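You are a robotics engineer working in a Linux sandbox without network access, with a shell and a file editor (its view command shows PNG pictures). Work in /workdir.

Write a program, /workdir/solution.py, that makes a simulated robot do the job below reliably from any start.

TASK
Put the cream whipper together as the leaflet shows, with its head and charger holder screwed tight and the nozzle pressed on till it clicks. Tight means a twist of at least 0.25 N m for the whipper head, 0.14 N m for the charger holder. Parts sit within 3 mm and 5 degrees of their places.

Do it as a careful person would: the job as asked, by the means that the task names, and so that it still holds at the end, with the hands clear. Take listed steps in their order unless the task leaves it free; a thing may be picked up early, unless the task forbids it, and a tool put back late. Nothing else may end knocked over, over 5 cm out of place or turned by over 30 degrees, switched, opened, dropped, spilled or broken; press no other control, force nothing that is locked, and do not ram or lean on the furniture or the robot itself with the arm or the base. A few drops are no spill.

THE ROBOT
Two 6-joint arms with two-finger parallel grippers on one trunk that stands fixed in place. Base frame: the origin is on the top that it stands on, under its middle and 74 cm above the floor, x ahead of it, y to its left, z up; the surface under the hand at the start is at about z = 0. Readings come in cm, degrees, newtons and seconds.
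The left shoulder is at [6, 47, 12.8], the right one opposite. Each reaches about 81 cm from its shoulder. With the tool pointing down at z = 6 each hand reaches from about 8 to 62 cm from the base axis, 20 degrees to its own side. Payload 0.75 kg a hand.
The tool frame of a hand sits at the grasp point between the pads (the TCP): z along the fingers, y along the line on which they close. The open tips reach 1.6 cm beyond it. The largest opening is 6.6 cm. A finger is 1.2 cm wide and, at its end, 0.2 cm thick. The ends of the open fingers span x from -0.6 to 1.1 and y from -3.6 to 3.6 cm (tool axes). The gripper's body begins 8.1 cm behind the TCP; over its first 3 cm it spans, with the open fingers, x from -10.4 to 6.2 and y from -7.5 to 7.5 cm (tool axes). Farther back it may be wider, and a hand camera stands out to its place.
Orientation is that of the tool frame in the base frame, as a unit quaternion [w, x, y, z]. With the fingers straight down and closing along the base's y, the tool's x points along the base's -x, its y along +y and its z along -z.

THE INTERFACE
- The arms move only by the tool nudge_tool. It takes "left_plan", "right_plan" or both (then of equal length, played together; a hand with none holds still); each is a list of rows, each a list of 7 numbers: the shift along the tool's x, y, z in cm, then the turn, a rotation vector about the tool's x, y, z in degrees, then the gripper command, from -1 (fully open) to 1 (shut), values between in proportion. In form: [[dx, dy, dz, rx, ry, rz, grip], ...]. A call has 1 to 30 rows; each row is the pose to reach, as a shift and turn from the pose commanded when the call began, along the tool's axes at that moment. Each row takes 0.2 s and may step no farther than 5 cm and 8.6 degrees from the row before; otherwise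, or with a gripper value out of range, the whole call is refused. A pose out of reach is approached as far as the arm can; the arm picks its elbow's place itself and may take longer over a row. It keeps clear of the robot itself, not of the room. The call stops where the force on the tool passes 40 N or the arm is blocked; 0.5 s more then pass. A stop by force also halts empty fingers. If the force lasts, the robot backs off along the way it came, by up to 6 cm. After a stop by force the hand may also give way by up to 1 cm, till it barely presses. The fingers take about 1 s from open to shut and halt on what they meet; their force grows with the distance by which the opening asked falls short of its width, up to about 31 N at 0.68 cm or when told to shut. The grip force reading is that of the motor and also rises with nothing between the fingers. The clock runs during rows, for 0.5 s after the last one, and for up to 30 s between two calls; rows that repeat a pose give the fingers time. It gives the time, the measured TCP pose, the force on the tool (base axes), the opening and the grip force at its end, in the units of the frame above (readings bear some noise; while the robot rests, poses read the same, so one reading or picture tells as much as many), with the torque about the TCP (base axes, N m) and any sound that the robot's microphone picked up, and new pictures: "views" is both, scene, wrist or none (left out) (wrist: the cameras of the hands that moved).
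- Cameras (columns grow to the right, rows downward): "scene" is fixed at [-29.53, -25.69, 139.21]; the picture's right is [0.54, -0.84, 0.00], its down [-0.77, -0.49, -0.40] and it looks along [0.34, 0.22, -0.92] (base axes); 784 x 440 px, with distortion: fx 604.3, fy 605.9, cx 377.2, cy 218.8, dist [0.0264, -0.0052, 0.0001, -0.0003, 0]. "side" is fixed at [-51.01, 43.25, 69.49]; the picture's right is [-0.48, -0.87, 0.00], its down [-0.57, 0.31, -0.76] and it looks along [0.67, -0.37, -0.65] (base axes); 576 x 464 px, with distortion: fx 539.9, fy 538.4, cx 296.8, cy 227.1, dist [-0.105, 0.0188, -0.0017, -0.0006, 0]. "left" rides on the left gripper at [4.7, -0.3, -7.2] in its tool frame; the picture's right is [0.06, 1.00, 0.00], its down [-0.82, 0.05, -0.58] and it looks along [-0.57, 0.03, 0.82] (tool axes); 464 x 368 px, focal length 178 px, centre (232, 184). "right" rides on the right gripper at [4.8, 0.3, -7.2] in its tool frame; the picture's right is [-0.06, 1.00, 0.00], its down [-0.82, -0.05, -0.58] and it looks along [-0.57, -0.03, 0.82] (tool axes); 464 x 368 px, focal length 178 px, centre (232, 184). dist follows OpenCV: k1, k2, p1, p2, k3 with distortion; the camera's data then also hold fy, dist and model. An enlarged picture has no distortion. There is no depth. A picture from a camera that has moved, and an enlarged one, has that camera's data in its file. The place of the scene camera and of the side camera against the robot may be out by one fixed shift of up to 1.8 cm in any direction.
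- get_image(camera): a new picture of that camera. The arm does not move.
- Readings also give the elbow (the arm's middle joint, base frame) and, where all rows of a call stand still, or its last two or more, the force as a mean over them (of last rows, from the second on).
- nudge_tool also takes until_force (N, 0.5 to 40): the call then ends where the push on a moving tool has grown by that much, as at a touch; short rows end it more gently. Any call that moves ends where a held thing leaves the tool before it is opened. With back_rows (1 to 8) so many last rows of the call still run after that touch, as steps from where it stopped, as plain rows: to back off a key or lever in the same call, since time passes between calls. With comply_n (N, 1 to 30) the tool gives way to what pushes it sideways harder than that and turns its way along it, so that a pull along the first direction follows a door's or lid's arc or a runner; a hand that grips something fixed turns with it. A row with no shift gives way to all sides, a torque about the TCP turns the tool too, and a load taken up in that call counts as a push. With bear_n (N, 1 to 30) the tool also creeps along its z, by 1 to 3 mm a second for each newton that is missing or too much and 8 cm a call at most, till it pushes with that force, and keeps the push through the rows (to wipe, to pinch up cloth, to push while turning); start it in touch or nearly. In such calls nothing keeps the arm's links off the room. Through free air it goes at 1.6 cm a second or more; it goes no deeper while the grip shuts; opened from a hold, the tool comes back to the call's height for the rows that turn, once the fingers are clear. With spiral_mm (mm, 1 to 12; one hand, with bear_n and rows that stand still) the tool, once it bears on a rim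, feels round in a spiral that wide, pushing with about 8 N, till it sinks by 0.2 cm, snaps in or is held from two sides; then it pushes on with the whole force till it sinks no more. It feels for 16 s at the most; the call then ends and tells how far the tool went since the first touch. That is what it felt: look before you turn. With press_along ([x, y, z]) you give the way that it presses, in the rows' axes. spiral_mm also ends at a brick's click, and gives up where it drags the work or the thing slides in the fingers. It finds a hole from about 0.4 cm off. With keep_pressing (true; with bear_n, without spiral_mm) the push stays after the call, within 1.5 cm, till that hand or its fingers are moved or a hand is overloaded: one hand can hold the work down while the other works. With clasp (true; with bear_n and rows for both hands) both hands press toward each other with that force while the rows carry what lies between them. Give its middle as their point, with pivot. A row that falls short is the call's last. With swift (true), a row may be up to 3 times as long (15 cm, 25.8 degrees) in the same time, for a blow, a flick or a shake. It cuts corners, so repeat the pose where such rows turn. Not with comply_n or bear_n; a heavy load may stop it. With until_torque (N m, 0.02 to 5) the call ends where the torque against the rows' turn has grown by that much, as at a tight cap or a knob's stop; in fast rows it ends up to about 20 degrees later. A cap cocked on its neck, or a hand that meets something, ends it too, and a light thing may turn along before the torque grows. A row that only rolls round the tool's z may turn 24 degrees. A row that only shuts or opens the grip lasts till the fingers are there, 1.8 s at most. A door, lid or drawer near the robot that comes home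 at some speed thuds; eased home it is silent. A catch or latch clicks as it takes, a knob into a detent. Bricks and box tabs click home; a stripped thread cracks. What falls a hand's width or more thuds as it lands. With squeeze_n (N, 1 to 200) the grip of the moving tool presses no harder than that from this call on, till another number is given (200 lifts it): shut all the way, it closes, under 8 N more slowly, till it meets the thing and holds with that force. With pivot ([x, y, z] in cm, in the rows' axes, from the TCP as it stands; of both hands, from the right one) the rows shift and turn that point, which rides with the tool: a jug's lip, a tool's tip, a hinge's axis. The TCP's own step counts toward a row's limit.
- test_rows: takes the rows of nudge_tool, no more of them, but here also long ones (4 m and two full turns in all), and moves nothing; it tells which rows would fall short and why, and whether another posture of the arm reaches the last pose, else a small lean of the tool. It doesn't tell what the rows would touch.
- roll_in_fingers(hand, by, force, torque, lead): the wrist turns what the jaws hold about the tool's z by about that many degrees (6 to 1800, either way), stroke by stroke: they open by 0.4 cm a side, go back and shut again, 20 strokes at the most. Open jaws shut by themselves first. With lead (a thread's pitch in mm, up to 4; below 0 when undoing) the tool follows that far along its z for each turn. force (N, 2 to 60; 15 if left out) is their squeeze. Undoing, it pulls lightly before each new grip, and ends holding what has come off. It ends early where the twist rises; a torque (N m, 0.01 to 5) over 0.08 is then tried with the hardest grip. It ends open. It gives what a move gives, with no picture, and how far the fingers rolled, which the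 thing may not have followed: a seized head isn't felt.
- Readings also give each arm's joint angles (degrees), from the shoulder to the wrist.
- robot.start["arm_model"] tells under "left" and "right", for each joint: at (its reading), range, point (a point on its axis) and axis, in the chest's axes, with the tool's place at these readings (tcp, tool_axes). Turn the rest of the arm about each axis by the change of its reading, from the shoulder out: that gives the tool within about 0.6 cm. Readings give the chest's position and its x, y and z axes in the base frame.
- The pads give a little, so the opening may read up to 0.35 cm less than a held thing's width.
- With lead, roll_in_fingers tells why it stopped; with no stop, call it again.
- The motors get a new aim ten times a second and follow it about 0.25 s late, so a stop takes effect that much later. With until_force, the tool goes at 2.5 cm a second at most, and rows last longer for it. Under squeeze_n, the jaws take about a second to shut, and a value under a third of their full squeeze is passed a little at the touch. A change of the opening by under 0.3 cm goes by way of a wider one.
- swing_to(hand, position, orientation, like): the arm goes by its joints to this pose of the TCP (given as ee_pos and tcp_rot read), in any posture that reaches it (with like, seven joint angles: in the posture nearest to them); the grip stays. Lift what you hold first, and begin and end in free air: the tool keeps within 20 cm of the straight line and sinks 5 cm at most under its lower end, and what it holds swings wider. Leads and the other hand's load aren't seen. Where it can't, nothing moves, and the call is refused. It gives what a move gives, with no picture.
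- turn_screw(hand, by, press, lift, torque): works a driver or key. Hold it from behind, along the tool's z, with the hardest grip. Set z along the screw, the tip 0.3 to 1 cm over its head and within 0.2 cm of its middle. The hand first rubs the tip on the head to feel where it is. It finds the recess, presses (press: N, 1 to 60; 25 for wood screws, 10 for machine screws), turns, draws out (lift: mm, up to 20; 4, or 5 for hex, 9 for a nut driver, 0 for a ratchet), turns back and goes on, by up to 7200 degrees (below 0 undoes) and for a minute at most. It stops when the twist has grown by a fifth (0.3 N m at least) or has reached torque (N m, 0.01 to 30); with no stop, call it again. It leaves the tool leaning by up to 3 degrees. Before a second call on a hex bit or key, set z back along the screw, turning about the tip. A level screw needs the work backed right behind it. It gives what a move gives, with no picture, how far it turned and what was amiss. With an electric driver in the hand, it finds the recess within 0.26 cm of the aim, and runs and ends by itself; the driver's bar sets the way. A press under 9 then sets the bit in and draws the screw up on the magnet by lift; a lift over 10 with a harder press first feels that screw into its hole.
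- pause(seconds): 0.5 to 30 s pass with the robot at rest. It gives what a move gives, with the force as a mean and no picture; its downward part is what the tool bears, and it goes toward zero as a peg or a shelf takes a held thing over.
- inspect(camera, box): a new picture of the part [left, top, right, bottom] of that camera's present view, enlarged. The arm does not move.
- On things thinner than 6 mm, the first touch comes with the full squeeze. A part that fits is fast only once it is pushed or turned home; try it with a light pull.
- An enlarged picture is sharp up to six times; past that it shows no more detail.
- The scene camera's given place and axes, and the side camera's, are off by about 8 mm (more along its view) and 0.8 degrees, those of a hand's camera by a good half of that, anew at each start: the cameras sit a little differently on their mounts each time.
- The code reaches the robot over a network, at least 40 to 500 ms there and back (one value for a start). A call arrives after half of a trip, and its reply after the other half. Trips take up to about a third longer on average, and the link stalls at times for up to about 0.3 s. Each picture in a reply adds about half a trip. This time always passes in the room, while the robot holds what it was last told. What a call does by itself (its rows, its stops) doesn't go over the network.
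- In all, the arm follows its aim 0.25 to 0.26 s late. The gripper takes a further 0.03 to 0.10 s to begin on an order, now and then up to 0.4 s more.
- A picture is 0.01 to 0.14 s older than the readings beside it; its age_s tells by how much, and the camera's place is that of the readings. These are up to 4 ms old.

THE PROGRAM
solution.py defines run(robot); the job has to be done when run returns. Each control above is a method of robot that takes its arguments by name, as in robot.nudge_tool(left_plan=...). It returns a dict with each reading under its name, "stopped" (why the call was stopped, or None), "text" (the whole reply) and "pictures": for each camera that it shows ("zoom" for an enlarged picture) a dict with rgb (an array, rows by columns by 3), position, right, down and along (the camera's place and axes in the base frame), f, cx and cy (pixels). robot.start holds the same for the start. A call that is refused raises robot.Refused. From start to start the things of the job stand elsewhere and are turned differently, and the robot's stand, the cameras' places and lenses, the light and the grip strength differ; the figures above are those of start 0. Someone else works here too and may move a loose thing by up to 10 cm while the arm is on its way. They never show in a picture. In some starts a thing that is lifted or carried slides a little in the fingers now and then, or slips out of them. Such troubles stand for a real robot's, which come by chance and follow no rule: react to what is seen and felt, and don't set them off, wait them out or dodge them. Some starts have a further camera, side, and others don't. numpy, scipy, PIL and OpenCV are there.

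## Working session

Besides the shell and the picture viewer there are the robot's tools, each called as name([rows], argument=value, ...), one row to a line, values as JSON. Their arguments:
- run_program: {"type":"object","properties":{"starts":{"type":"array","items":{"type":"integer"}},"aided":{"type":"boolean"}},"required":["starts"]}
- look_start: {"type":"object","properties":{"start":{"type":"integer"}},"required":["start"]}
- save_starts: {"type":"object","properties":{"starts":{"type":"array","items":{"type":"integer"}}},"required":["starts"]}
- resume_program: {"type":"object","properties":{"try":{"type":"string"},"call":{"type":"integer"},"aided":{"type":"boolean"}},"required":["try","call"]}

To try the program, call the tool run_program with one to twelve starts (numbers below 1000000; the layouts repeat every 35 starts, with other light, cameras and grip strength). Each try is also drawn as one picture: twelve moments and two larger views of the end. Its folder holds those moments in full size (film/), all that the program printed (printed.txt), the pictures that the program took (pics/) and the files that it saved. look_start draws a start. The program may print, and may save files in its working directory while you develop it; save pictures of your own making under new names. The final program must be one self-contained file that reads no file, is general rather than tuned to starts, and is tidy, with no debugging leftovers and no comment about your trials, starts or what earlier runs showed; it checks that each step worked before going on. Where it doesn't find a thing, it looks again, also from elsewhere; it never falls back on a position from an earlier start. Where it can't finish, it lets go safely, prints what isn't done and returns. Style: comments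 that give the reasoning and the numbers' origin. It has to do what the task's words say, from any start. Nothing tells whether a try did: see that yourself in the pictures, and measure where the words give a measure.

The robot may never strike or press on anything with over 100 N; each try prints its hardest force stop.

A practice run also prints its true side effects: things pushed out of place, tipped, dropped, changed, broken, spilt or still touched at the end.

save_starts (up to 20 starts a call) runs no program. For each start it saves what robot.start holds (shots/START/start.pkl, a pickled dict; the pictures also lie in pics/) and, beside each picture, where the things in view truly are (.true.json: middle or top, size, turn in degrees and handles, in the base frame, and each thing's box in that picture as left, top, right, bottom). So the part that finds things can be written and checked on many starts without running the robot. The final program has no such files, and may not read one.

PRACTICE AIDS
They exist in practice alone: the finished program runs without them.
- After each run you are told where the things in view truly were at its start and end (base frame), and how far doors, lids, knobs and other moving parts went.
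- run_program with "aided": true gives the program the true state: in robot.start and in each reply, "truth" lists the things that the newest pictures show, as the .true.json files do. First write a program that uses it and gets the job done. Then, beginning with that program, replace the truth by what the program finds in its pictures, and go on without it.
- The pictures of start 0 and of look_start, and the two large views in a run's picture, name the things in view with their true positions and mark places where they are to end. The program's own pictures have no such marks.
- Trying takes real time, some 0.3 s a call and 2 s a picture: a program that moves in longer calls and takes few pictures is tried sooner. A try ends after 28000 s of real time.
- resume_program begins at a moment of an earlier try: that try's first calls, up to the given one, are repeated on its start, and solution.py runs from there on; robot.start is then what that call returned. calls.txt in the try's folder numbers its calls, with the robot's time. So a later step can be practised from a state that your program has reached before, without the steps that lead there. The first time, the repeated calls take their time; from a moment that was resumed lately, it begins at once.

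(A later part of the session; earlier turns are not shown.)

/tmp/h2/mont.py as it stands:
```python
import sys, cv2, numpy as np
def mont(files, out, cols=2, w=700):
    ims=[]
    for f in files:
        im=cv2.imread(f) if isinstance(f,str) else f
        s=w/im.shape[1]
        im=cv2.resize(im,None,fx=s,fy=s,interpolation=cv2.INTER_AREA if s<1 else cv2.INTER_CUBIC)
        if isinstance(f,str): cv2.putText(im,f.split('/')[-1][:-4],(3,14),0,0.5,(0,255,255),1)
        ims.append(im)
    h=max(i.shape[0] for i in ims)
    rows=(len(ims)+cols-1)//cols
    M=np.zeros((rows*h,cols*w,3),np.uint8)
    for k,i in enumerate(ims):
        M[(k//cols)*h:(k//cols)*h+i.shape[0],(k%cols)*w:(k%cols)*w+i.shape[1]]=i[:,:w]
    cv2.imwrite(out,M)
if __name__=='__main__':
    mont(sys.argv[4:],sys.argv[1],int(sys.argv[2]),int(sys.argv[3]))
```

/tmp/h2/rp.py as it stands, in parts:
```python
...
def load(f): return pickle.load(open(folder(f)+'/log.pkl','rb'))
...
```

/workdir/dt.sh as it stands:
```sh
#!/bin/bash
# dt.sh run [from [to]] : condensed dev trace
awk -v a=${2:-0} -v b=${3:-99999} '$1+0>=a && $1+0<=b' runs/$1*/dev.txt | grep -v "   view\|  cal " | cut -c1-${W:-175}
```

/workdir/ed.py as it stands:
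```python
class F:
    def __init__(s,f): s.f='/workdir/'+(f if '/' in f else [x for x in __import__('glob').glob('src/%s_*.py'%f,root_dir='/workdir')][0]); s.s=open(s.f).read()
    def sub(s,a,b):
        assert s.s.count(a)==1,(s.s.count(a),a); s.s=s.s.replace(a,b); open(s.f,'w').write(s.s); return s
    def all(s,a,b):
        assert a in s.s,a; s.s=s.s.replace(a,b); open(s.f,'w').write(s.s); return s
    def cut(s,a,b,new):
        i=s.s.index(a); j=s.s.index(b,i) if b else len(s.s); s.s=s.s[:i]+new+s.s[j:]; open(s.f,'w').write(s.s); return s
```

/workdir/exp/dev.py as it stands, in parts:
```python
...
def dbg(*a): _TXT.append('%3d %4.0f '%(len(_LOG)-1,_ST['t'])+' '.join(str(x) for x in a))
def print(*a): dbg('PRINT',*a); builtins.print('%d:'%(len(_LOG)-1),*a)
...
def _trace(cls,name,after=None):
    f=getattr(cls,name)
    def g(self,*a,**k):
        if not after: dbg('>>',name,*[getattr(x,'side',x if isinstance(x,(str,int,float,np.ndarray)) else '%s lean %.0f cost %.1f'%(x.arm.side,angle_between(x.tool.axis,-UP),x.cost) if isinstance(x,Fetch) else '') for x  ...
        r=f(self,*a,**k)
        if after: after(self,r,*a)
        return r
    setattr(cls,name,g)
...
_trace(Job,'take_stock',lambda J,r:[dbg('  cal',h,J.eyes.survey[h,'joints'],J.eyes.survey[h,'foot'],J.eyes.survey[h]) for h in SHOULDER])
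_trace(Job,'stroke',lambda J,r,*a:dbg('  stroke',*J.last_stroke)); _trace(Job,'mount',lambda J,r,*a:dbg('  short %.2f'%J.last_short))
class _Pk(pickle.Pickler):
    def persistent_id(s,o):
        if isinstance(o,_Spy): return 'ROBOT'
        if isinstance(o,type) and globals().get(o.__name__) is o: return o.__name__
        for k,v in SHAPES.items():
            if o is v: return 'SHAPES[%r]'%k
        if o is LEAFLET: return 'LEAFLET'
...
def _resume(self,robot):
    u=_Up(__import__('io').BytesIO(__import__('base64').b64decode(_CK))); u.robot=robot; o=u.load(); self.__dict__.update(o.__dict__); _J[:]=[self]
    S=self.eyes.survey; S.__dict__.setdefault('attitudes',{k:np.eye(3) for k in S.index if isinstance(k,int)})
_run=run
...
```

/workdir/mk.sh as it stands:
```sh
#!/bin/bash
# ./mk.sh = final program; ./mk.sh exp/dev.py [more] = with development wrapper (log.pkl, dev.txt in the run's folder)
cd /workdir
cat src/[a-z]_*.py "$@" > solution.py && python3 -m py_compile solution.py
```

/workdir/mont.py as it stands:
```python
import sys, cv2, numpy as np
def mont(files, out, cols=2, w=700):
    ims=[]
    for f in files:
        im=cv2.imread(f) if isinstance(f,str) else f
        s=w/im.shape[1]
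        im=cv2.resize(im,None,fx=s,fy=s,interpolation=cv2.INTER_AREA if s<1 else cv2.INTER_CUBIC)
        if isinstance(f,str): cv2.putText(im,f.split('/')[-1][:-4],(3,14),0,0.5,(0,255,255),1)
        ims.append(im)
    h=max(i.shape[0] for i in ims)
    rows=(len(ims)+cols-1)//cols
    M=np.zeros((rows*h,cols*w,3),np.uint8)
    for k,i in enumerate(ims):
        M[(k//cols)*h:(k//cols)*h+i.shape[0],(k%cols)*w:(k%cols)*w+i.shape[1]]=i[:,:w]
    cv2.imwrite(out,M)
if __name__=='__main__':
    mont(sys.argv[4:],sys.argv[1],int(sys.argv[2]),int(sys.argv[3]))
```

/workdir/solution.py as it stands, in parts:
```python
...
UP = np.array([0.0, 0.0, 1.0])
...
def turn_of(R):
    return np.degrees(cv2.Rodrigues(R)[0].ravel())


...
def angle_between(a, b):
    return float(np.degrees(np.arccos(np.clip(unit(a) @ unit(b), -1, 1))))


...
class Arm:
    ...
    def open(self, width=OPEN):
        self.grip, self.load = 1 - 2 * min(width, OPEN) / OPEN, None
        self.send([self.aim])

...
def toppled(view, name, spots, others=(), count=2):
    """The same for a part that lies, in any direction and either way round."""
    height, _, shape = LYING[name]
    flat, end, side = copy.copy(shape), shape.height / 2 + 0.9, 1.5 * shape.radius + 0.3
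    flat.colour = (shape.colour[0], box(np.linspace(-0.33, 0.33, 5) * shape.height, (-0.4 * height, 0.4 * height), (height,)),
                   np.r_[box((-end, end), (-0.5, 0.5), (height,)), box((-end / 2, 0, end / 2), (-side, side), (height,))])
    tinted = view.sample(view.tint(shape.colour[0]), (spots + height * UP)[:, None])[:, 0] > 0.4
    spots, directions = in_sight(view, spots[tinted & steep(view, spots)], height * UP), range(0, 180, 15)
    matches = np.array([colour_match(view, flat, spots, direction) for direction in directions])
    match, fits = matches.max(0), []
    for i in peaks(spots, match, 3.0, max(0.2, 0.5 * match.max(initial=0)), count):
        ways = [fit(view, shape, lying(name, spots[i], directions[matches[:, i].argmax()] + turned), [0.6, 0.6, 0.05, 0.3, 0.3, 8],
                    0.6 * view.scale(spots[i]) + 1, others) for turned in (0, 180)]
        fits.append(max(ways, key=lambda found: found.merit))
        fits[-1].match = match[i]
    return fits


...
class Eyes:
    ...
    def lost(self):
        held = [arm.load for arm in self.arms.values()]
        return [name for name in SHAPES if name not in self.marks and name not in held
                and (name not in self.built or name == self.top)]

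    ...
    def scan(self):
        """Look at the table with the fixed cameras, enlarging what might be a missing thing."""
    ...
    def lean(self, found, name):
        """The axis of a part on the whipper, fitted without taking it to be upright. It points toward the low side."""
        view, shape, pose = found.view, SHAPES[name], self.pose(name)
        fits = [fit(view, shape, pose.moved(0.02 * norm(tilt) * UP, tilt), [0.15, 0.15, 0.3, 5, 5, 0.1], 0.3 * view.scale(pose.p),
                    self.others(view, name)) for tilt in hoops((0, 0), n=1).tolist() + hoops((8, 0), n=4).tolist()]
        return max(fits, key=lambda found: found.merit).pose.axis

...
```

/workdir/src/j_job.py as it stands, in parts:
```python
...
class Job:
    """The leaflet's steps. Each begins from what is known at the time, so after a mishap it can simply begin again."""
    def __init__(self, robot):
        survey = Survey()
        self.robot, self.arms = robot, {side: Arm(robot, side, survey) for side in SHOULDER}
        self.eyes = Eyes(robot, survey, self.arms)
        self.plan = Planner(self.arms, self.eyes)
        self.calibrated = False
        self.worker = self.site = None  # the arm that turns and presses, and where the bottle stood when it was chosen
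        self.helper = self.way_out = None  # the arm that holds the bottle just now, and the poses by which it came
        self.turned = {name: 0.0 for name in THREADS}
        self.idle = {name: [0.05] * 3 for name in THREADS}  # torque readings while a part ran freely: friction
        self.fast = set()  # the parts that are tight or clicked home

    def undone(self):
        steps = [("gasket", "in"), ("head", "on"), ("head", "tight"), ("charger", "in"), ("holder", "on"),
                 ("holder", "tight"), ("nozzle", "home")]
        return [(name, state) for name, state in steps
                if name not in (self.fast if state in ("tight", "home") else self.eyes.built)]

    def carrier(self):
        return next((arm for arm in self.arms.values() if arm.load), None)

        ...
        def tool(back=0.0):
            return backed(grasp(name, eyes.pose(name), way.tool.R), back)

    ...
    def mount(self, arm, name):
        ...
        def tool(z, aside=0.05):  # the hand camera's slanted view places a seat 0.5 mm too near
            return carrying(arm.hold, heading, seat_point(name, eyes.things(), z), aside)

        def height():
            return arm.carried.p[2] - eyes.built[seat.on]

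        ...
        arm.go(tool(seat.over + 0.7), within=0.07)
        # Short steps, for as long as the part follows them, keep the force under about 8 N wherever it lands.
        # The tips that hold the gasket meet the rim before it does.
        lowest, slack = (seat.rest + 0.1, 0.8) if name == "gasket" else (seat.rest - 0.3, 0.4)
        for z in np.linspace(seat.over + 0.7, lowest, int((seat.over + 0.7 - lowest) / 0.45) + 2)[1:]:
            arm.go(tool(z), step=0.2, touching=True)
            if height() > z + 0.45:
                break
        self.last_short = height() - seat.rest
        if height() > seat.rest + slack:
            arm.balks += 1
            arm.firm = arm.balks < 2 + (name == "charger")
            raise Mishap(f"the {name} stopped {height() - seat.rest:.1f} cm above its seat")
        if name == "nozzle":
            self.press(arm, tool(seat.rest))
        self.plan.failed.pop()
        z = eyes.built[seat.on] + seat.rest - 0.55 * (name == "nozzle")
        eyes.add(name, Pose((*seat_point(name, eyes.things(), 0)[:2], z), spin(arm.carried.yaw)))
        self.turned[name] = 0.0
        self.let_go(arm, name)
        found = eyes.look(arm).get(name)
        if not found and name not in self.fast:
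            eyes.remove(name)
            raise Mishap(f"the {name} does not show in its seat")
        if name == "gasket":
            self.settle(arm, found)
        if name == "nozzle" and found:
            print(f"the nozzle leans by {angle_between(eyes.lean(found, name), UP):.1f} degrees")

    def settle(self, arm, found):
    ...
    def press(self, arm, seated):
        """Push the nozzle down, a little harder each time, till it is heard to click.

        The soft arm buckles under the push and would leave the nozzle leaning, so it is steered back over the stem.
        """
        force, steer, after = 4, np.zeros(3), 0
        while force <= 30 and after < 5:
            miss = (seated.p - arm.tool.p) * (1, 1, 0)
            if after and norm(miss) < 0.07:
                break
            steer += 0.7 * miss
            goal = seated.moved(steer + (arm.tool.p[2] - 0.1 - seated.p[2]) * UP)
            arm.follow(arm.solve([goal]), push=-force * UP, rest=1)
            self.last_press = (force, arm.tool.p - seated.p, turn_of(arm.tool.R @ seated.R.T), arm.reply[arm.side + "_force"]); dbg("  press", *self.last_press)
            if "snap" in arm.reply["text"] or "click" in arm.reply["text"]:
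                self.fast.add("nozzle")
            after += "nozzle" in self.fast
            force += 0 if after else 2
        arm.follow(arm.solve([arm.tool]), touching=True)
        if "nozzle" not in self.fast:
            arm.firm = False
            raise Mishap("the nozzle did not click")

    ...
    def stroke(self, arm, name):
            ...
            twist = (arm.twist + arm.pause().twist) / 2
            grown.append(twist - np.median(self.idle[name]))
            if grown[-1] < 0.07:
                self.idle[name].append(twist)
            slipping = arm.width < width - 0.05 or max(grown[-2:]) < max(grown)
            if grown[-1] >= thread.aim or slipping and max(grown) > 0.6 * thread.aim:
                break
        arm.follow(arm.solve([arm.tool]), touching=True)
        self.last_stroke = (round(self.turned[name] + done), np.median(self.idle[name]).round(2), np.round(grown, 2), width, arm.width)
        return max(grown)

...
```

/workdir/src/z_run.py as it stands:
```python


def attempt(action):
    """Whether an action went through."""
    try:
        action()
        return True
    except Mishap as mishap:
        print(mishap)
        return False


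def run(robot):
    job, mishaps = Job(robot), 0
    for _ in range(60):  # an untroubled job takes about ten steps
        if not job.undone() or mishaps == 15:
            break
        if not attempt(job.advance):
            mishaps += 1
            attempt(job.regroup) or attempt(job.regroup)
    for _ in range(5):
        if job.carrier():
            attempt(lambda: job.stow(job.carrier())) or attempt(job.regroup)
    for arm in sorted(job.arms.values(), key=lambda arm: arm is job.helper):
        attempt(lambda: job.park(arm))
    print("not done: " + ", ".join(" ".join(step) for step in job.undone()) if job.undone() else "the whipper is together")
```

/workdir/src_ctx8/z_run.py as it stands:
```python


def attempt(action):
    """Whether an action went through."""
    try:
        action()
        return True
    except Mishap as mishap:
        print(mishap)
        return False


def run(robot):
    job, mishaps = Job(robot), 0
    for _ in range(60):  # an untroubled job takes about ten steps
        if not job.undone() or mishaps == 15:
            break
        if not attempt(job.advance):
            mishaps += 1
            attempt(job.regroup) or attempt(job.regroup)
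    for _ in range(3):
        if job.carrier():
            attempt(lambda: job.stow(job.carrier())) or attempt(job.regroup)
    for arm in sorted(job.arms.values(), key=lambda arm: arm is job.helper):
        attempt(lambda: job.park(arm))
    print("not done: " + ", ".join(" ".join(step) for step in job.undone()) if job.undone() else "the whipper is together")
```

```bash
cd /workdir && cp -r src src_ctx9 && python3 - <<'E'
from ed import F
j=F('j')
j.sub("        self.last_short = height() - seat.rest\n","")
j.cut("            self.last_press = ","            if \"snap\" in","")
j.cut("        self.last_stroke = ","        return max(grown)","")
j.sub('''        if name == "nozzle" and found:
            print(f"the nozzle leans by {angle_between(eyes.lean(found, name), UP):.1f} degrees")
''','''        if name == "nozzle" and found and angle_between(eyes.lean(found, name), UP) > 7:  # 5, and 2 for the fit's error
            self.flaws.append("nozzle upright")
''')
j.sub('''        self.fast = set()  # the parts that are tight or clicked home
''','''        self.fast = set()  # the parts that are tight or clicked home
        self.flaws = []  # what is amiss and can't be put right
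''')
j.sub('''    def carrier(self):''','''    def report(self):
        """Look once more, with the hands clear, and say what is not done."""
        self.eyes.scan()
        if self.eyes.top in self.eyes.lost():
            self.flaws.append("whipper standing in sight")
        missing = [" ".join(step) for step in self.undone()] + self.flaws
        print("not done: " + ", ".join(missing) if missing else "the whipper is together")

    def carrier(self):''')
open('src/z_run.py','w').write('''

def attempt(action, *arguments):
    """Whether an action went through. Whatever stops it, the hands must still be freed and parked."""
    try:
        action(*arguments)
        return True
    except Exception as trouble:
        print(trouble if isinstance(trouble, Mishap) else repr(trouble))
        return False


def run(robot):
    job, mishaps = Job(robot), 0
    for _ in range(60):  # an untroubled job takes about ten steps
        if not job.undone() or mishaps == 15:
            break
        if not attempt(job.advance):
            mishaps += 1
            attempt(job.regroup) or attempt(job.regroup)
    for _ in range(5):
        if job.carrier() and not attempt(job.stow, job.carrier()):
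            attempt(job.regroup)
    for arm in sorted(job.arms.values(), key=lambda arm: arm is job.helper):
        attempt(job.park, arm)
    attempt(job.eyes.scan)
    job.report()
''')
F('j').sub('''        """Look once more, with the hands clear, and say what is not done."""
        self.eyes.scan()
''','')
F('g').sub('"""The same for a part that lies, in any direction and either way round."""','"""Fits of a part lying on the likeliest of the spots, in any direction and either way round."""')
open('instr.py','w').write('''# adds the development log lines to solution.py
from ed import F
s=F('./solution.py')
s.sub("        if height() > seat.rest + slack:","        dbg('  short %.2f'%(height()-seat.rest))\\n        if height() > seat.rest + slack:")
s.sub('            if "snap" in','            dbg("  press",force, arm.tool.p - seated.p, turn_of(arm.tool.R @ seated.R.T), arm.reply[arm.side + "_force"])\\n            if "snap" in')
s.sub("        return max(grown)","        dbg('  stroke',round(self.turned[name] + done), np.median(self.idle[name]).round(2), np.round(grown, 2), width, arm.width)\\n        return max(grown)")
s.sub("        print(trouble if","        if not isinstance(trouble,Mishap): print('BUG',traceback.format_exc()[-700:])\\n        print(trouble if")
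s.sub('        if name == "nozzle" and found and','        if name == "nozzle" and found: dbg("  nozzle lean %.1f"%angle_between(eyes.lean(found, name), UP))\\n        if name == "nozzle" and found and')
''')
d=F('exp/dev.py')
d.cut("_trace(Job,'stroke',lambda","class _Pk","")
d.sub("S=self.eyes.survey; S.__dict__","self.__dict__.setdefault('flaws',[]); S=self.eyes.survey; S.__dict__")
open('mk.sh','w').write('''#!/bin/bash
# ./mk.sh = final program; ./mk.sh exp/dev.py [more] = with development wrapper (log.pkl, dev.txt in the run's folder)
cd /workdir
cat src/[a-z]_*.py "$@" > solution.py && { [ -z "$1" ] || python3 instr.py; } && python3 -m py_compile solution.py
''')
E
./mk.sh exp/dev.py && grep -c dbg solution.py && sed -n '/def report/,/def carrier/p' src/j_job.py
```

```text
15
    def report(self):
        if self.eyes.top in self.eyes.lost():
            self.flaws.append("whipper standing in sight")
        missing = [" ".join(step) for step in self.undone()] + self.flaws
        print("not done: " + ", ".join(missing) if missing else "the whipper is together")

    def carrier(self):
```

run_program(starts=[37,73,39,40,77,47], aided=true)

```text
start 37: the program ran to its end; ended at 169 s after 75 calls; force stops 0; side effects: none; picture: runs/033_start37/film.png
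truly, at the start (base frame, cm): whipper bottle middle [22.7, -14.5, 6.7], turned 108.0 degrees; whipper gasket middle [20.0, -5.0, 0.6], turned 110.0 degrees; gas charger middle [13.0, -11.3, 3.3], turned 44.0 degrees; whipper head middle [21.5, 17.7, 2.2], turned -29.0 degrees; charger holder middle [10.5, -6.8, 3.6], turned 100.0 degrees; whipper nozzle middle [4.8, 24.4, 2.2], turned -32.0 degrees; charger block middle [1.0, -20.0, 1.6], turned 96.0 degrees
truly, at the end (base frame, cm): whipper bottle middle [22.7, -14.5, 6.7], turned 108.0 degrees; whipper gasket middle [15.0, -10.3, 0.6], turned 72.0 degrees; gas charger middle [9.0, -12.1, 0.9], turned 104.0 degrees; whipper head middle [21.5, 17.7, 2.2], turned -29.0 degrees; charger holder middle [10.5, -6.8, 3.6], turned 100.0 degrees; whipper nozzle middle [4.8, 24.4, 2.2], turned -32.0 degrees
16: the right arm builds the whipper at [ 23. -15.]
38: the right arm stopped (stopped in row 10 (right hand): the held thing left the tool; the commanded pose is now the measured one)
43: the charger has gone from its place
44: the charger lies on its side
44: the gasket can't be brought to the whipper
46: the gasket can't be brought to the whipper
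48: the gasket can't be brought to the whipper
50: the gasket can't be brought to the whipper
52: the gasket can't be brought to the whipper
54: the gasket can't be brought to the whipper
56: the gasket can't be brought to the whipper
58: the gasket can't be brought to the whipper
60: the gasket can't be brought to the whipper
62: the gasket can't be brought to the whipper
64: the gasket can't be brought to the whipper
66: the gasket can't be brought to the whipper
68: the gasket can't be brought to the whipper
70: the gasket can't be brought to the whipper
75: the charger lies on its side
75: not done: gasket in, head on, head tight, charger in, holder on, holder tight, nozzle home
cpu 46 calls 76 time 167

start 73: the program ran to its end; ended at 847 s after 503 calls; force stops 0; side effects: none; picture: runs/033_start73/film.png
truly, at the start (base frame, cm): whipper bottle middle [10.3, -1.8, 6.7], turned -49.0 degrees; whipper gasket middle [8.4, 11.9, 0.6], turned 21.0 degrees; gas charger middle [-0.2, 14.6, 3.3], turned -25.0 degrees; whipper head middle [17.0, -13.0, 2.2], turned -11.0 degrees; charger holder middle [27.5, -17.5, 3.6], turned 114.0 degrees; whipper nozzle middle [4.2, -14.7, 2.2], turned 99.0 degrees; leaflet middle [43.7, -5.7, 13.3], turned -88.0 degrees; charger block middle [19.0, 20.0, 1.6], turned -84.0 degrees; espresso cup middle [51.0, 31.0, 2.8], turned -90.0 degrees
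truly, at the end (base frame, cm): whipper bottle middle [16.0, -2.4, 6.7], turned -35.0 degrees; whipper gasket middle [16.0, -2.5, 13.4], turned -66.0 degrees; gas charger middle [15.3, -1.3, 18.1], turned 20.0 degrees; whipper head middle [15.5, -2.8, 14.1], turned 124.0 degrees; charger holder middle [15.3, -1.3, 18.7], turned -118.0 degrees; whipper nozzle middle [17.0, -3.8, 17.1], turned 131.0 degrees
48: the right arm builds the whipper at [16. -2.]
84: the gasket sits askew by 9 degrees
503: the whipper is together
cpu 46 calls 504 time 847

start 39: the program ran to its end; ended at 866 s after 498 calls; force stops 0; side effects: none; picture: runs/033_start39/film.png
truly, at the start (base frame, cm): whipper bottle middle [19.4, 0.8, 6.7], turned 87.0 degrees; whipper gasket middle [11.2, -10.8, 0.6], turned 159.0 degrees; gas charger middle [14.0, 7.8, 3.3], turned 143.0 degrees; whipper head middle [2.4, 15.1, 2.2], turned -118.0 degrees; charger holder middle [18.5, 31.1, 3.6], turned -49.0 degrees; whipper nozzle middle [20.9, 12.8, 2.2], turned 57.0 degrees
truly, at the end (base frame, cm): whipper bottle middle [22.0, 2.3, 6.7], turned 89.0 degrees; whipper gasket middle [22.0, 2.2, 13.4], turned 70.0 degrees; whipper head middle [22.4, 2.8, 14.1], turned -32.0 degrees; charger holder middle [23.2, 1.6, 18.7], turned 108.0 degrees; whipper nozzle middle [20.6, 3.2, 17.1], turned 43.0 degrees
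43: the left arm builds the whipper at [22.  2.]
498: the whipper is together
cpu 55 calls 499 time 865

start 40: the program ran to its end; ended at 888 s after 532 calls; force stops 0; side effects: none; picture: runs/033_start40/film.png
truly, at the start (base frame, cm): whipper bottle middle [14.9, -1.4, 6.7], turned -131.0 degrees; whipper gasket middle [8.6, 8.8, 0.6], turned -119.0 degrees; gas charger middle [5.9, 22.2, 3.3], turned 142.0 degrees; whipper head middle [-1.6, 14.3, 2.2], turned 136.0 degrees; charger holder middle [5.9, -14.1, 3.6], turned 143.0 degrees; whipper nozzle middle [24.4, -10.8, 2.2], turned -93.0 degrees; leaflet middle [42.8, 1.9, 13.3], turned -99.0 degrees; charger block middle [19.0, 20.0, 1.6], turned -84.0 degrees; espresso cup middle [51.0, 31.0, 2.8], turned -90.0 degrees
truly, at the end (base frame, cm): whipper bottle middle [14.9, -1.7, 6.7], turned -134.0 degrees; whipper gasket middle [14.8, -1.6, 13.4], turned -136.0 degrees; gas charger middle [14.9, -0.3, 18.1], turned 153.0 degrees; whipper head middle [14.2, -1.7, 14.1], turned 86.0 degrees; charger holder middle [15.0, -0.4, 18.7], turned 108.0 degrees; whipper nozzle middle [14.7, -3.4, 17.1], turned -63.0 degrees
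17: the right arm builds the whipper at [15. -1.]
51: the gasket sits askew by 7 degrees
62: the gasket sits askew by 7 degrees
72: the gasket sits askew by 7 degrees
532: the whipper is together
cpu 46 calls 533 time 888

start 77: the program ran to its end; ended at 855 s after 511 calls; force stops 0; side effects: none; picture: runs/033_start77/film.png
truly, at the start (base frame, cm): whipper bottle middle [7.5, 10.6, 6.7], turned 117.0 degrees; whipper gasket middle [13.6, -18.2, 0.6], turned -114.0 degrees; gas charger middle [4.7, -20.1, 3.3], turned -105.0 degrees; whipper head middle [13.3, -1.3, 2.2], turned -66.0 degrees; charger holder middle [22.0, 19.9, 3.6], turned -66.0 degrees; whipper nozzle middle [6.7, 28.2, 2.2], turned -31.0 degrees
truly, at the end (base frame, cm): whipper bottle middle [19.6, 8.9, 6.7], turned 132.0 degrees; whipper gasket middle [19.6, 8.9, 13.4], turned 22.0 degrees; gas charger middle [20.9, 8.6, 18.1], turned 29.0 degrees; whipper head middle [19.7, 9.5, 14.1], turned -13.0 degrees; charger holder middle [20.9, 8.6, 18.7], turned -168.0 degrees; whipper nozzle middle [17.9, 9.2, 17.1], turned -136.0 degrees
4: the charger has moved by 3.0 cm
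4: the bottle has moved by 1.2 cm
4: the holder has moved by 3.1 cm
4: the nozzle has moved by 2.8 cm
38: the left arm builds the whipper at [20.  8.]
75: the gasket sits askew by 14 degrees
85: the gasket sits askew by 12 degrees
97: the gasket sits askew by 12 degrees
511: the whipper is together
cpu 51 calls 512 time 855

start 47: the program ran to its end; ended at 512 s after 283 calls; force stops 5, the hardest at 66 N; side effects: none; picture: runs/033_start47/film.png
truly, at the start (base frame, cm): whipper bottle middle [8.5, 27.0, 6.7], turned -99.0 degrees; whipper gasket middle [-2.8, 11.4, 0.6], turned -103.0 degrees; gas charger middle [17.8, -0.4, 3.3], turned -52.0 degrees; whipper head middle [13.9, 8.2, 2.2], turned -85.0 degrees; charger holder middle [22.1, 8.8, 3.6], turned -100.0 degrees; whipper nozzle middle [1.9, 21.3, 2.2], turned -78.0 degrees
truly, at the end (base frame, cm): whipper bottle middle [21.6, -12.0, 6.7], turned -84.0 degrees; whipper gasket middle [9.6, 24.1, 0.6], turned -115.0 degrees; gas charger middle [17.8, -0.4, 3.3], turned -52.0 degrees; whipper head middle [13.9, 8.2, 2.2], turned -85.0 degrees; charger holder middle [22.1, 8.8, 3.6], turned -100.0 degrees; whipper nozzle middle [1.9, 21.3, 2.2], turned -78.0 degrees
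42: the right arm builds the whipper at [ 22. -12.]
50: the gasket has gone from its place
50: the gasket does not show where it should
72: the gasket can't be set on as it is held
97: the gasket can't be set on as it is held
119: the gasket can't be set on as it is held
142: the gasket can't be set on as it is held
149: the left arm stopped (stopped in row 1 (left hand): the force on the tool passed its limit at 51 N (the readings are from after the stop); the commanded pose is now the measured one)
169: the gasket can't be set on as it is held
176: the left arm stopped (stopped in row 1 (left hand): the force on the tool passed its limit at 66 N (the readings are from after the stop); the commanded pose is now the measured one)
194: the gasket can't be set on as it is held
219: the gasket can't be set on as it is held
226: the left arm stopped (stopped in row 1 (left hand): the force on the tool passed its limit at 54 N (the readings are from after the stop); the commanded pose is now the measured one)
244: the gasket can't be set on as it is held
251: the left arm stopped (stopped in row 1 (left hand): the force on the tool passed its limit at 51 N (the readings are from after the stop); the commanded pose is now the measured one)
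270: the gasket can't be set on as it is held
277: the left arm stopped (stopped in row 1 (left hand): the force on the tool passed its limit at 54 N (the readings are from after the stop); the commanded pose is now the measured one)
283: not done: gasket in, head on, head tight, charger in, holder on, holder tight, nozzle home
cpu 75 calls 284 time 511
```

```bash
cd /workdir && ls runs | tail -7 && ./dt.sh 033_start37 14 46 && echo ---- && ./dt.sh 033_start47 42 80 && ./dt.sh 033_start47 140 152
```

```text
032_start19
033_start37
033_start39
033_start40
033_start47
033_start73
033_start77
 16   61 ADVANCE ('gasket', 'in')
 16   61 >> choose_site
 16   61 PRINT the right arm builds the whipper at [ 23. -15.]
 16   61 ADVANCE ('gasket', 'in')
 16   61 >> pick gasket right lean 0 cost 0.6
 21   82   sight gasket 0.92 [ 0.48 -0.14] fit-mark [ 0.27  0.07 -0.31] tilt 0.1 true z [0.0, 1.1]
 25   87   sight gasket 0.90 [ 0.43 -0.15] fit-mark [ 0.03  0.07 -0.09] tilt 0.3 true z [0.0, 1.1]
 34   96   hand gasket 0.85/0.84 pinch [0.28 0.01 1.26] axis [-0. -0. -1.] w 4.53 err [ 0.46 -0.16 -0.1 ] tilt 0.2/0
 36   98   hand gasket 0.78/0.79 pinch [0.25 0.01 1.32] axis [ 0.01 -0.   -1.  ] w 4.53 err [ 0.43 -0.17 -0.14] tilt 0.3/0
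 37  101 >> mount right gasket
 38  104 REPLY ['heard: thud, thud', 'stopped in row 10 (right hand): the held thing left the tool; the commanded pose is now the measured one']
 38  104   TRUE gasket in right moved [ 0.99  1.91 21.61] tilt 132
 38  104 PRINT the right arm stopped (stopped in row 10 (right hand): the held thing left the tool; the commanded pose is now the measured one)
 38  104 >> regroup
 39  105   TRUE gasket at [ 15.  -10.3   0.6] moved [ 13.83 -12.77 -22.56] tilt 180
 39  105   TRUE charger at [  9.  -12.1   0.9] moved [-4.  -0.8 -2.4] tilt 91
 40  106 ADVANCE ('gasket', 'in')
 40  106 >> seek gasket bottle
 43  114 PRINT the charger has gone from its place
 44  114 PRINT the charger lies on its side
 44  114 ADVANCE ('gasket', 'in')
 44  114 PRINT the gasket can't be brought to the whipper
 44  114 >> regroup
 46  121 ADVANCE ('gasket', 'in')
 46  121 PRINT the gasket can't be brought to the whipper
 46  121 >> regroup
----
 42  122   sight bottle 0.66 [ 0.29 -0.09] fit-mark [-0.01 -0.12 -0.16] tilt 0.1 true z [0.0, 13.4]
 42  122 PRINT the right arm builds the whipper at [ 22. -12.]
 42  122 ADVANCE ('gasket', 'in')
 42  122 >> pick gasket left lean 30 cost 2.7
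 47  135   sight gasket 0.87 [ 0.33 -0.02] fit-mark [ 0.03 -0.08 -0.15] tilt 0.2 true z [0.0, 1.1]
 48  138   TRUE gasket at [ 0.1 11.   0.6] moved [ 2.9 -0.4  0. ] tilt 0
 49  139   TRUE gasket at [ 4.5 10.4  0.6] moved [ 4.4 -0.6  0. ] tilt 0
 50  139 PRINT the gasket has gone from its place
 50  139 PRINT the gasket does not show where it should
 50  139 >> regroup
 53  143 ADVANCE ('gasket', 'in')
 53  143 >> seek gasket bottle
 56  156 ADVANCE ('gasket', 'in')
 56  156 >> pick gasket left lean 30 cost 3.4
 61  172   sight gasket 0.88 [ 0.36 -0.03] fit-mark [ 0.05 -0.09 -0.14] tilt 0.1 true z [0.0, 1.1]
 64  176   sight gasket 0.88 [ 0.4  -0.05] fit-mark [ 0.04 -0.07 -0.06] tilt 0.5 true z [0.0, 1.1]
 69  182   hand gasket 0.82/0.76 pinch [0.38 0.   1.07] axis [-0.5  -0.   -0.87] w 4.6 err [ 0.36 -0.12 -0.03] tilt 0.3/0
 71  183   hand gasket 0.79/0.74 pinch [0.37 0.   1.09] axis [-0.49 -0.   -0.87] w 4.6 err [ 0.38 -0.11 -0.02] tilt 0.7/0
 72  186 >> mount left gasket
 72  186 PRINT the gasket can't be set on as it is held
 72  186 >> regroup
 74  189 ADVANCE ('gasket', 'in')
 74  189 >> stow left
 74  189 >> put left [10. 18.  0.]
 75  196   TRUE gasket in left moved [-0.28  0.04  0.21] tilt 1
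 77  198   hand gasket 0.67/0.53 pinch [0.36 0.   1.12] axis [-0.49 -0.   -0.87] w 4.6 err [ 0.29 -0.14 -0.02] tilt 1.2/1
141  293   hand gasket 0.70/0.60 pinch [0.28 0.   1.1 ] axis [-0.49 -0.   -0.87] w 4.57 err [ 0.29 -0.09 -0.06] tilt 1.2/1
142  296 >> mount left gasket
142  296 PRINT the gasket can't be set on as it is held
142  296 >> regroup
144  299 ADVANCE ('gasket', 'in')
144  299 >> stow left
144  299 >> put left [12. 22.  0.]
146  302   hand gasket 0.72/0.60 pinch [0.26 0.   1.11] axis [-0.48 -0.   -0.88] w 4.57 err [ 0.3  -0.17 -0.04] tilt 0.2/1
149  308 REPLY ['stopped in row 1 (left hand): the force on the tool passed its limit at 51 N (the readings are from after the stop); the commanded pose is now the measured on
149  308 PRINT the left arm stopped (stopped in row 1 (left hand): the force on the tool passed its limit at 51 N (the readings are from after the stop); the commanded pose is
149  308 >> regroup
152  311 ADVANCE ('gasket', 'in')
152  311 >> pick gasket left lean 30 cost 2.7
```

View /workdir/runs/033_start37/film.png

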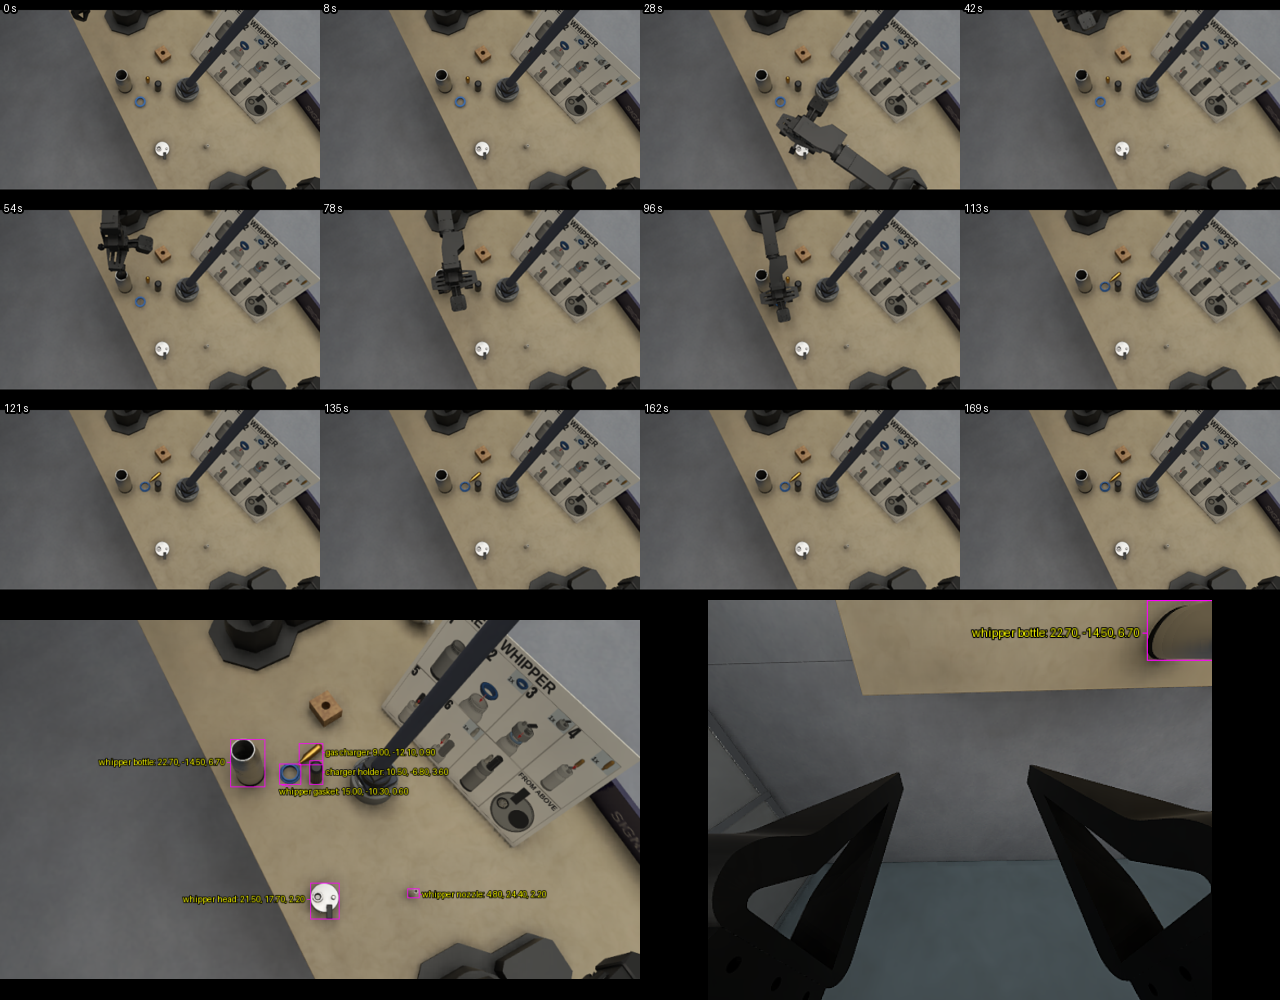

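```bash
cd /workdir && ./dt.sh 033_start47 77 100 && echo ---- && ./dt.sh 033_start77 60 125 && echo ---- && ./dt.sh 033_start40 36 100; sed -n 145,152p runs/033_start47/calls.txt | cut -c1-250; cat rp.py
```

```text
 77  198   hand gasket 0.67/0.53 pinch [0.36 0.   1.12] axis [-0.49 -0.   -0.87] w 4.6 err [ 0.29 -0.14 -0.02] tilt 1.2/1
 82  205   sight gasket 0.88 [ 0.24 -0.05] fit-mark [-0.02 -0.06 -0.09] tilt 0.3 true z [0.0, 1.1]
 82  205 ADVANCE ('gasket', 'in')
 82  205 >> pick gasket left lean 30 cost 2.8
 86  211   sight gasket 0.85 [ 0.27 -0.03] fit-mark [-0.05 -0.07 -0.12] tilt 0.1 true z [0.0, 1.1]
 90  217   sight gasket 0.85 [ 0.28 -0.05] fit-mark [-0.02 -0.05 -0.05] tilt 0.6 true z [0.0, 1.1]
 94  222   hand gasket 0.77/0.68 pinch [0.2  0.   1.06] axis [-0.49 -0.   -0.87] w 4.55 err [ 0.32 -0.06 -0.02] tilt 0.4/0
 96  224   hand gasket 0.67/0.54 pinch [0.19 0.   1.08] axis [-0.49 -0.   -0.87] w 4.55 err [ 0.31 -0.13 -0.05] tilt 0.8/0
 97  226 >> mount left gasket
 97  226 PRINT the gasket can't be set on as it is held
 97  226 >> regroup
 99  229 ADVANCE ('gasket', 'in')
 99  229 >> stow left
 99  229 >> put left [12. 20.  0.]
----
 61  134   hand gasket 0.58/0.57 pinch [ 0.52 -0.01  1.37] axis [ 0.29 -0.   -0.96] w 4.56 err [ 0.03 -0.36 -0.23] tilt 0.2/2
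 61  134   sight bottle 0.64 [ 0.08 -0.3 ] fit-mark [-0.01  0.03 -0.06] tilt 0.1 true z [0.0, 13.4]
 72  145   short 0.19
 75  147 >> settle right 
 75  147 PRINT the gasket sits askew by 14 degrees
 85  162   sight gasket 0.58 [ 0.06 -0.38] fit-mark [ 0.02  0.01 -0.14] tilt 0.1 true z [12.8, 13.9]
 85  162 PRINT the gasket sits askew by 12 degrees
 92  171   TRUE bottle at [19.8  7.8  6.9] moved [ 0.  -0.4  0.2] tilt 3
 92  171   TRUE gasket at [19.8  7.4 13.5] moved [ 0.  -0.9  0.1] tilt 3
 93  173   TRUE bottle at [19.8  8.2  6.7] moved [ 0.   0.4 -0.2] tilt 0
 93  173   TRUE gasket at [19.8  8.1 13.4] moved [ 0.   0.7 -0.1] tilt 0
 97  177   sight gasket 0.66 [ 0.05 -0.29] fit-mark [-0.02 -0.02 -0.06] tilt 0.0 true z [12.8, 13.9]
 97  177 PRINT the gasket sits askew by 12 degrees
103  186   TRUE gasket at [20.3  8.5 13.4] moved [0.5 0.4 0. ] tilt 2
108  193   sight gasket 0.66 [-0.   -0.38] fit-mark [ 0.01  0.01 -0.05] tilt 0.0 true z [12.8, 13.9]
108  193 ADVANCE ('head', 'on')
108  193 >> pick head left lean 0 cost 0.5
115  215   sight head 0.68 [ 0.08 -0.41]y-0 fit-mark [-0.01 -0.05 -0.23] tilt 0.2 true z [0.0, 4.4]
118  217   sight head 0.76 [ 0.08 -0.4 ]y0 fit-mark [-0.   -0.03 -0.12] tilt 0.6 true z [0.0, 4.4]
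123  223   hand head 0.51/0.47 pinch [ 0.39 -0.01  1.42] axis [ 0.01 -0.   -1.  ] w 5.73 err [ 0.01 -0.42 -0.  ] tilt 0.2/0
125  224   hand head 0.55/0.52 pinch [ 0.38 -0.01  1.42] axis [ 0.01 -0.   -1.  ] w 5.73 err [ 0.1  -0.43  0.03] tilt 0.7/1
----
 36   98   hand gasket 0.78/0.79 pinch [0.41 0.01 1.3 ] axis [-0. -0. -1.] w 4.58 err [-0.34  0.11 -0.09] tilt 0.2/0
 38   99   hand gasket 0.79/0.81 pinch [0.38 0.01 1.41] axis [ 0. -0. -1.] w 4.58 err [-0.34  0.13 -0.2 ] tilt 0.1/0
 39  101 >> mount right gasket
 41  105   hand gasket 0.63/0.67 pinch [0.35 0.01 1.45] axis [ 0.02 -0.   -1.  ] w 4.58 err [-0.24  0.06 -0.26] tilt 0.6/1
 43  106   hand gasket 0.65/0.68 pinch [0.34 0.02 1.51] axis [ 0.04 -0.   -1.  ] w 4.58 err [-0.25  0.19 -0.26] tilt 1.7/1
 43  106   sight bottle 0.82 [-0.36  0.08] fit-mark [-0.04  0.02 -0.13] tilt 0.2 true z [0.0, 13.4]
 48  112   short 0.32
 51  115 >> settle right 
 51  115 PRINT the gasket sits askew by 7 degrees
 62  130   sight gasket 0.70 [-0.32  0.11] fit-mark [ 0.06  0.16 -0.72] tilt 0.4 true z [12.8, 13.9]
 62  130 PRINT the gasket sits askew by 7 degrees
 72  144   sight gasket 0.66 [-0.32  0.12] fit-mark [ 0.04  0.15 -0.64] tilt 0.4 true z [12.8, 13.9]
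 72  144 PRINT the gasket sits askew by 7 degrees
 85  161   sight gasket 0.70 [-0.39  0.07] fit-mark [ 0.05  0.12 -0.59] tilt 0.5 true z [12.8, 13.9]
 85  161 ADVANCE ('head', 'on')
 85  161 >> pick head left lean 15 cost 0.6
 92  183   sight head 0.58 [-0.32  0.06]y-0 fit-mark [ 0.01 -0.18 -0.28] tilt 0.1 true z [0.0, 4.4]
 95  186   sight head 0.55 [-0.31 -0.02]y-2 fit-mark [-0.03 -0.05 -0.  ] tilt 0.2 true z [0.0, 4.4]
145 301.7 s nudge_tool
146 302.0 s get_image
147 304.4 s nudge_tool
148 306.4 s nudge_tool
149 307.5 s nudge_tool
150 308.6 s nudge_tool
151 310.2 s nudge_tool
152 311.1 s nudge_tool
"""Offline replay: rp.replay(folder, upto, own=False) runs the current sources (or the run's own solution.py) on the logged replies."""
import sys,glob,pickle,cv2,numpy as np,os
from mont import mont
class Stop(BaseException): pass
def unpack(r):
    r=dict(r); r['pictures']={k:dict(p,rgb=cv2.imdecode(p['rgb'],1)) for k,p in r['pictures'].items()}; return r
def folder(n): return n if os.path.isdir(str(n)) else sorted(glob.glob(f'/workdir/runs/{n}'+('*' if 'start' not in str(n) else '')))[0]
def load(f): return pickle.load(open(folder(f)+'/log.pkl','rb'))
class Robot:
    class Refused(Exception): pass
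    def __init__(s,L,upto,hook): s.L=L; s.i=0; s.hook=hook; s.miss=0; s.upto=upto; s.start=unpack(L[0][2])
    def __getattr__(s,n):
        def f(**k):
            if s.i>=min(s.upto,len(s.L)-1): raise Stop
            if n=='swing_to' and s.L[s.i+1][0]!=n: raise s.Refused('refused')
            if s.L[s.i+1][0]!=n:
                s.miss+=1
                if s.miss>25: print('DIVERGED at',s.i,n,s.L[s.i+1][0]); raise Stop
                if n in('nudge_tool','pause'): return unpack(next(s.L[j][2] for j in range(s.i,-1,-1) if 'time' in s.L[j][2]))
                while s.L[s.i+1][0]!=n: s.i+=1
            s.i+=1
            if s.hook: s.hook(s.i)
            return unpack(s.L[s.i][2])
        return f
def source(f=None):
    G={'__name__':'sol'}
    for p in [folder(f)+'/solution.py'] if f else sorted(glob.glob('/workdir/src/[a-z]_*.py'))+['/workdir/exp/dev.py']: exec(compile(open(p).read(),p,'exec'),G)
    return G
def replay(f,upto=10**9,own=True,hook=None):
    """returns (globals, job, log); stops before call upto+1"""
    G=source(f if own else None); L=load(f); G['_ST']['replay']=1
    J=G['Job']; init=J.__init__; box=[]
    def i2(self,*a): box.append(self); init(self,*a)
    J.__init__=i2
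    try: G['_run'](G['_Spy'](Robot(L,upto,hook and (lambda i:hook(G,box[0],L,i)))))
    except Stop: pass
    return G,box[0],L
def pic(L,i):
    r=unpack(L[i][2]); return next(iter(r['pictures'].values()))
def draw(G,view,items,S=2,gain=1.3,col=(0,255,0),im=None):
    if im is None: im=np.clip(cv2.resize(view.rgb[...,::-1],None,fx=S,fy=S,interpolation=cv2.INTER_CUBIC)*float(gain),0,255).astype('u1')
    for sh,po in items:
        o=G['Outline'](view,sh,po,[x for x in items if x[1] is not po],spacing=8/S)
        for u in (o.uv+.5)*S-.5: cv2.circle(im,tuple(np.int32(u*16)),12,col,-1,cv2.LINE_AA,4)
    return im
def sheet(f,calls,out='/workdir/v/m.png',cols=4,w=400):
    L=load(f); ims=[]
    for i in calls:
        if i<len(L) and L[i][2]['pictures']:
            im=np.clip(pic(L,i)['rgb'][...,::-1]*1.2,0,255).astype('u1').copy(); cv2.putText(im,str(i),(3,16),0,.6,(0,255,255),2); ims.append(im)
    mont(ims,out,cols,w)
if __name__=='__main__':
    a=sys.argv[2:]; calls=[]
    for x in a: calls+=list(range(int(x.split('-')[0]),int(x.split('-')[-1])+1))
    sheet(sys.argv[1],calls)
```

```bash
cd /workdir && python3 - <<'E'
from rp import *
np.set_printoptions(precision=2,suppress=True,linewidth=170)
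L=load('033_start47')
for i in [*range(75,82),*range(145,153),*range(173,178)]:
    n,k,r=L[i]
    if 'time' not in r: continue
    g=[t for t in r.get('truth',[]) if 'gasket' in t['name']]
    p=np.array(k.get('left_plan',[[0]*7]))
    print(i,n,len(p),p[-1],np.array(r['left_ee_pos']),r['left_force'],r['left_gripper_width'],r['left_joint angles'],g and (g[0]['centre'],g[0]['tilt']))
E
```

```text
75 nudge_tool 30 [ 5.22  8.97  2.57 36.71  2.5  65.33  1.  ] [10.17 18.11 12.31] [2.5, -6.0, 0.0] 4.6 [63.0, -15.2, 0.0, 132.2, 33.7, 58.0, -85.8] ([10.0, 17.8, 10.9], 1)
76 nudge_tool 2 [ 0.    0.01 -0.01 -0.01 -0.12  0.19  1.  ] [10.18 18.12 12.3 ] [2.4, -5.9, -0.7] 4.6 [62.9, -15.2, 0.0, 132.3, 33.7, 58.0, -85.9] ([10.0, 17.8, 10.9], 1)
78 nudge_tool 7 [ 4.88 -0.16  8.31  1.38  0.84 -0.93  1.  ] [10.02 18.24  3.14] [0.7, -0.3, 3.5] 4.6 [63.2, -2.1, 0.0, 140.6, 44.7, 42.0, -102.5] ([9.9, 18.0, 1.7], 1)
79 nudge_tool 5 [ 0.73  0.05  1.02 -0.06 -0.37 -0.29  1.  ] [10.   18.37  2.02] [1.3, 1.7, 8.4] 4.6 [62.7, -0.1, 0.0, 141.6, 47.8, 40.2, -106.3] ([9.9, 18.1, 0.6], 0)
80 nudge_tool 1 [ 0.  0.  0.  0.  0.  0. -1.] [10.37 18.23  1.97] [2.4, -2.1, 5.5] 6.52 [62.3, 0.0, 0.0, 141.7, 48.4, 39.5, -106.8] ([9.9, 18.1, 0.6], 0)
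81 nudge_tool 4 [-0.46  0.53 -6.72 -1.91 -0.64  0.38 -1.  ] [12.29 20.4   7.09] [-0.7, -1.2, -5.8] 6.59 [55.6, -10.4, 0.0, 139.7, 38.8, 51.8, -100.0] ([9.9, 18.1, 0.6], 0)
145 nudge_tool 7 [ 3.11  0.2   5.22  0.73  2.4  -0.72  1.  ] [12.   22.49 11.58] [0.1, 0.6, 3.8] 4.57 [60.4, -28.8, 0.0, 144.0, 27.4, 48.4, -56.9] ([11.8, 22.1, 10.3], 1)
147 nudge_tool 6 [ 4.06  0.41  7.52 -0.37 -0.09 -0.33  1.  ] [11.88 22.54  3.14] [0.6, -0.4, 4.5] 4.57 [60.9, -15.1, 0.0, 153.9, 45.4, 28.4, -78.8] ([11.8, 22.2, 1.8], 2)
148 nudge_tool 5 [ 0.6   0.23  1.25  0.02 -0.42 -0.37  1.  ] [11.98 22.24  1.91] [0.3, 10.5, 17.0] 4.57 [60.5, -11.6, 0.0, 154.6, 53.4, 25.8, -87.4] ([11.9, 22.0, 0.6], 0)
149 nudge_tool 1 [ 0.  0.  0.  0.  0.  0. -1.] [11.52 22.43  1.91] [-1.3, 2.0, 0.5] 5.52 [61.0, -12.0, 0.0, 155.2, 53.7, 26.0, -87.2] ([11.8, 22.0, 0.6], 0)
150 nudge_tool 1 [ 0.  0.  0.  0.  0.  0. -1.] [11.49 22.34  1.94] [-1.5, 1.6, 2.6] 6.6 [60.9, -11.9, 0.0, 155.2, 54.6, 26.2, -88.2] ([11.8, 22.0, 0.6], 0)
151 nudge_tool 4 [-0.23  0.08 -6.26 -0.5  -0.4   0.25 -1.  ] [12.14 25.19  7.05] [0.3, -2.8, -5.0] 6.6 [53.6, -27.7, 0.0, 153.7, 36.5, 42.2, -72.5] ([11.8, 22.0, 0.6], 0)
152 nudge_tool 1 [0 0 0 0 0 0 0] [12.14 25.21  7.08] [-0.1, -1.5, -5.8] 6.6 [53.6, -27.7, 0.0, 153.7, 36.4, 42.3, -72.5] ([11.8, 22.0, 0.6], 0)
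174 nudge_tool 6 [ 3.97  0.35  7.67  0.15 -0.41 -0.02  1.  ] [11.83 22.52  3.13] [1.6, -0.1, 3.8] 4.57 [60.5, -14.9, 0.0, 153.8, 46.2, 28.9, -79.9] ([11.7, 22.1, 1.8], 1)
175 nudge_tool 5 [ 0.66  0.1   1.27 -0.38 -0.24  0.01  1.  ] [11.77 22.28  1.88] [0.0, 9.6, 15.4] 4.55 [60.4, -11.6, 0.0, 155.0, 54.8, 26.0, -89.3] ([11.7, 22.0, 0.6], 0)
176 nudge_tool 1 [ 0.  0.  0.  0.  0.  0. -1.] [11.3  22.43  1.93] [-0.7, 2.7, 3.5] 5.05 [61.0, -12.1, 0.0, 155.5, 55.0, 26.3, -89.0] ([11.4, 22.0, 0.6], 0)
177 nudge_tool 1 [ 0.  0.  0.  0.  0.  0. -1.] [11.33 22.43  1.92] [-1.8, 4.4, 4.1] 6.52 [61.1, -12.1, 0.0, 155.5, 55.0, 26.2, -88.5] ([11.4, 22.0, 0.6], 0)
```

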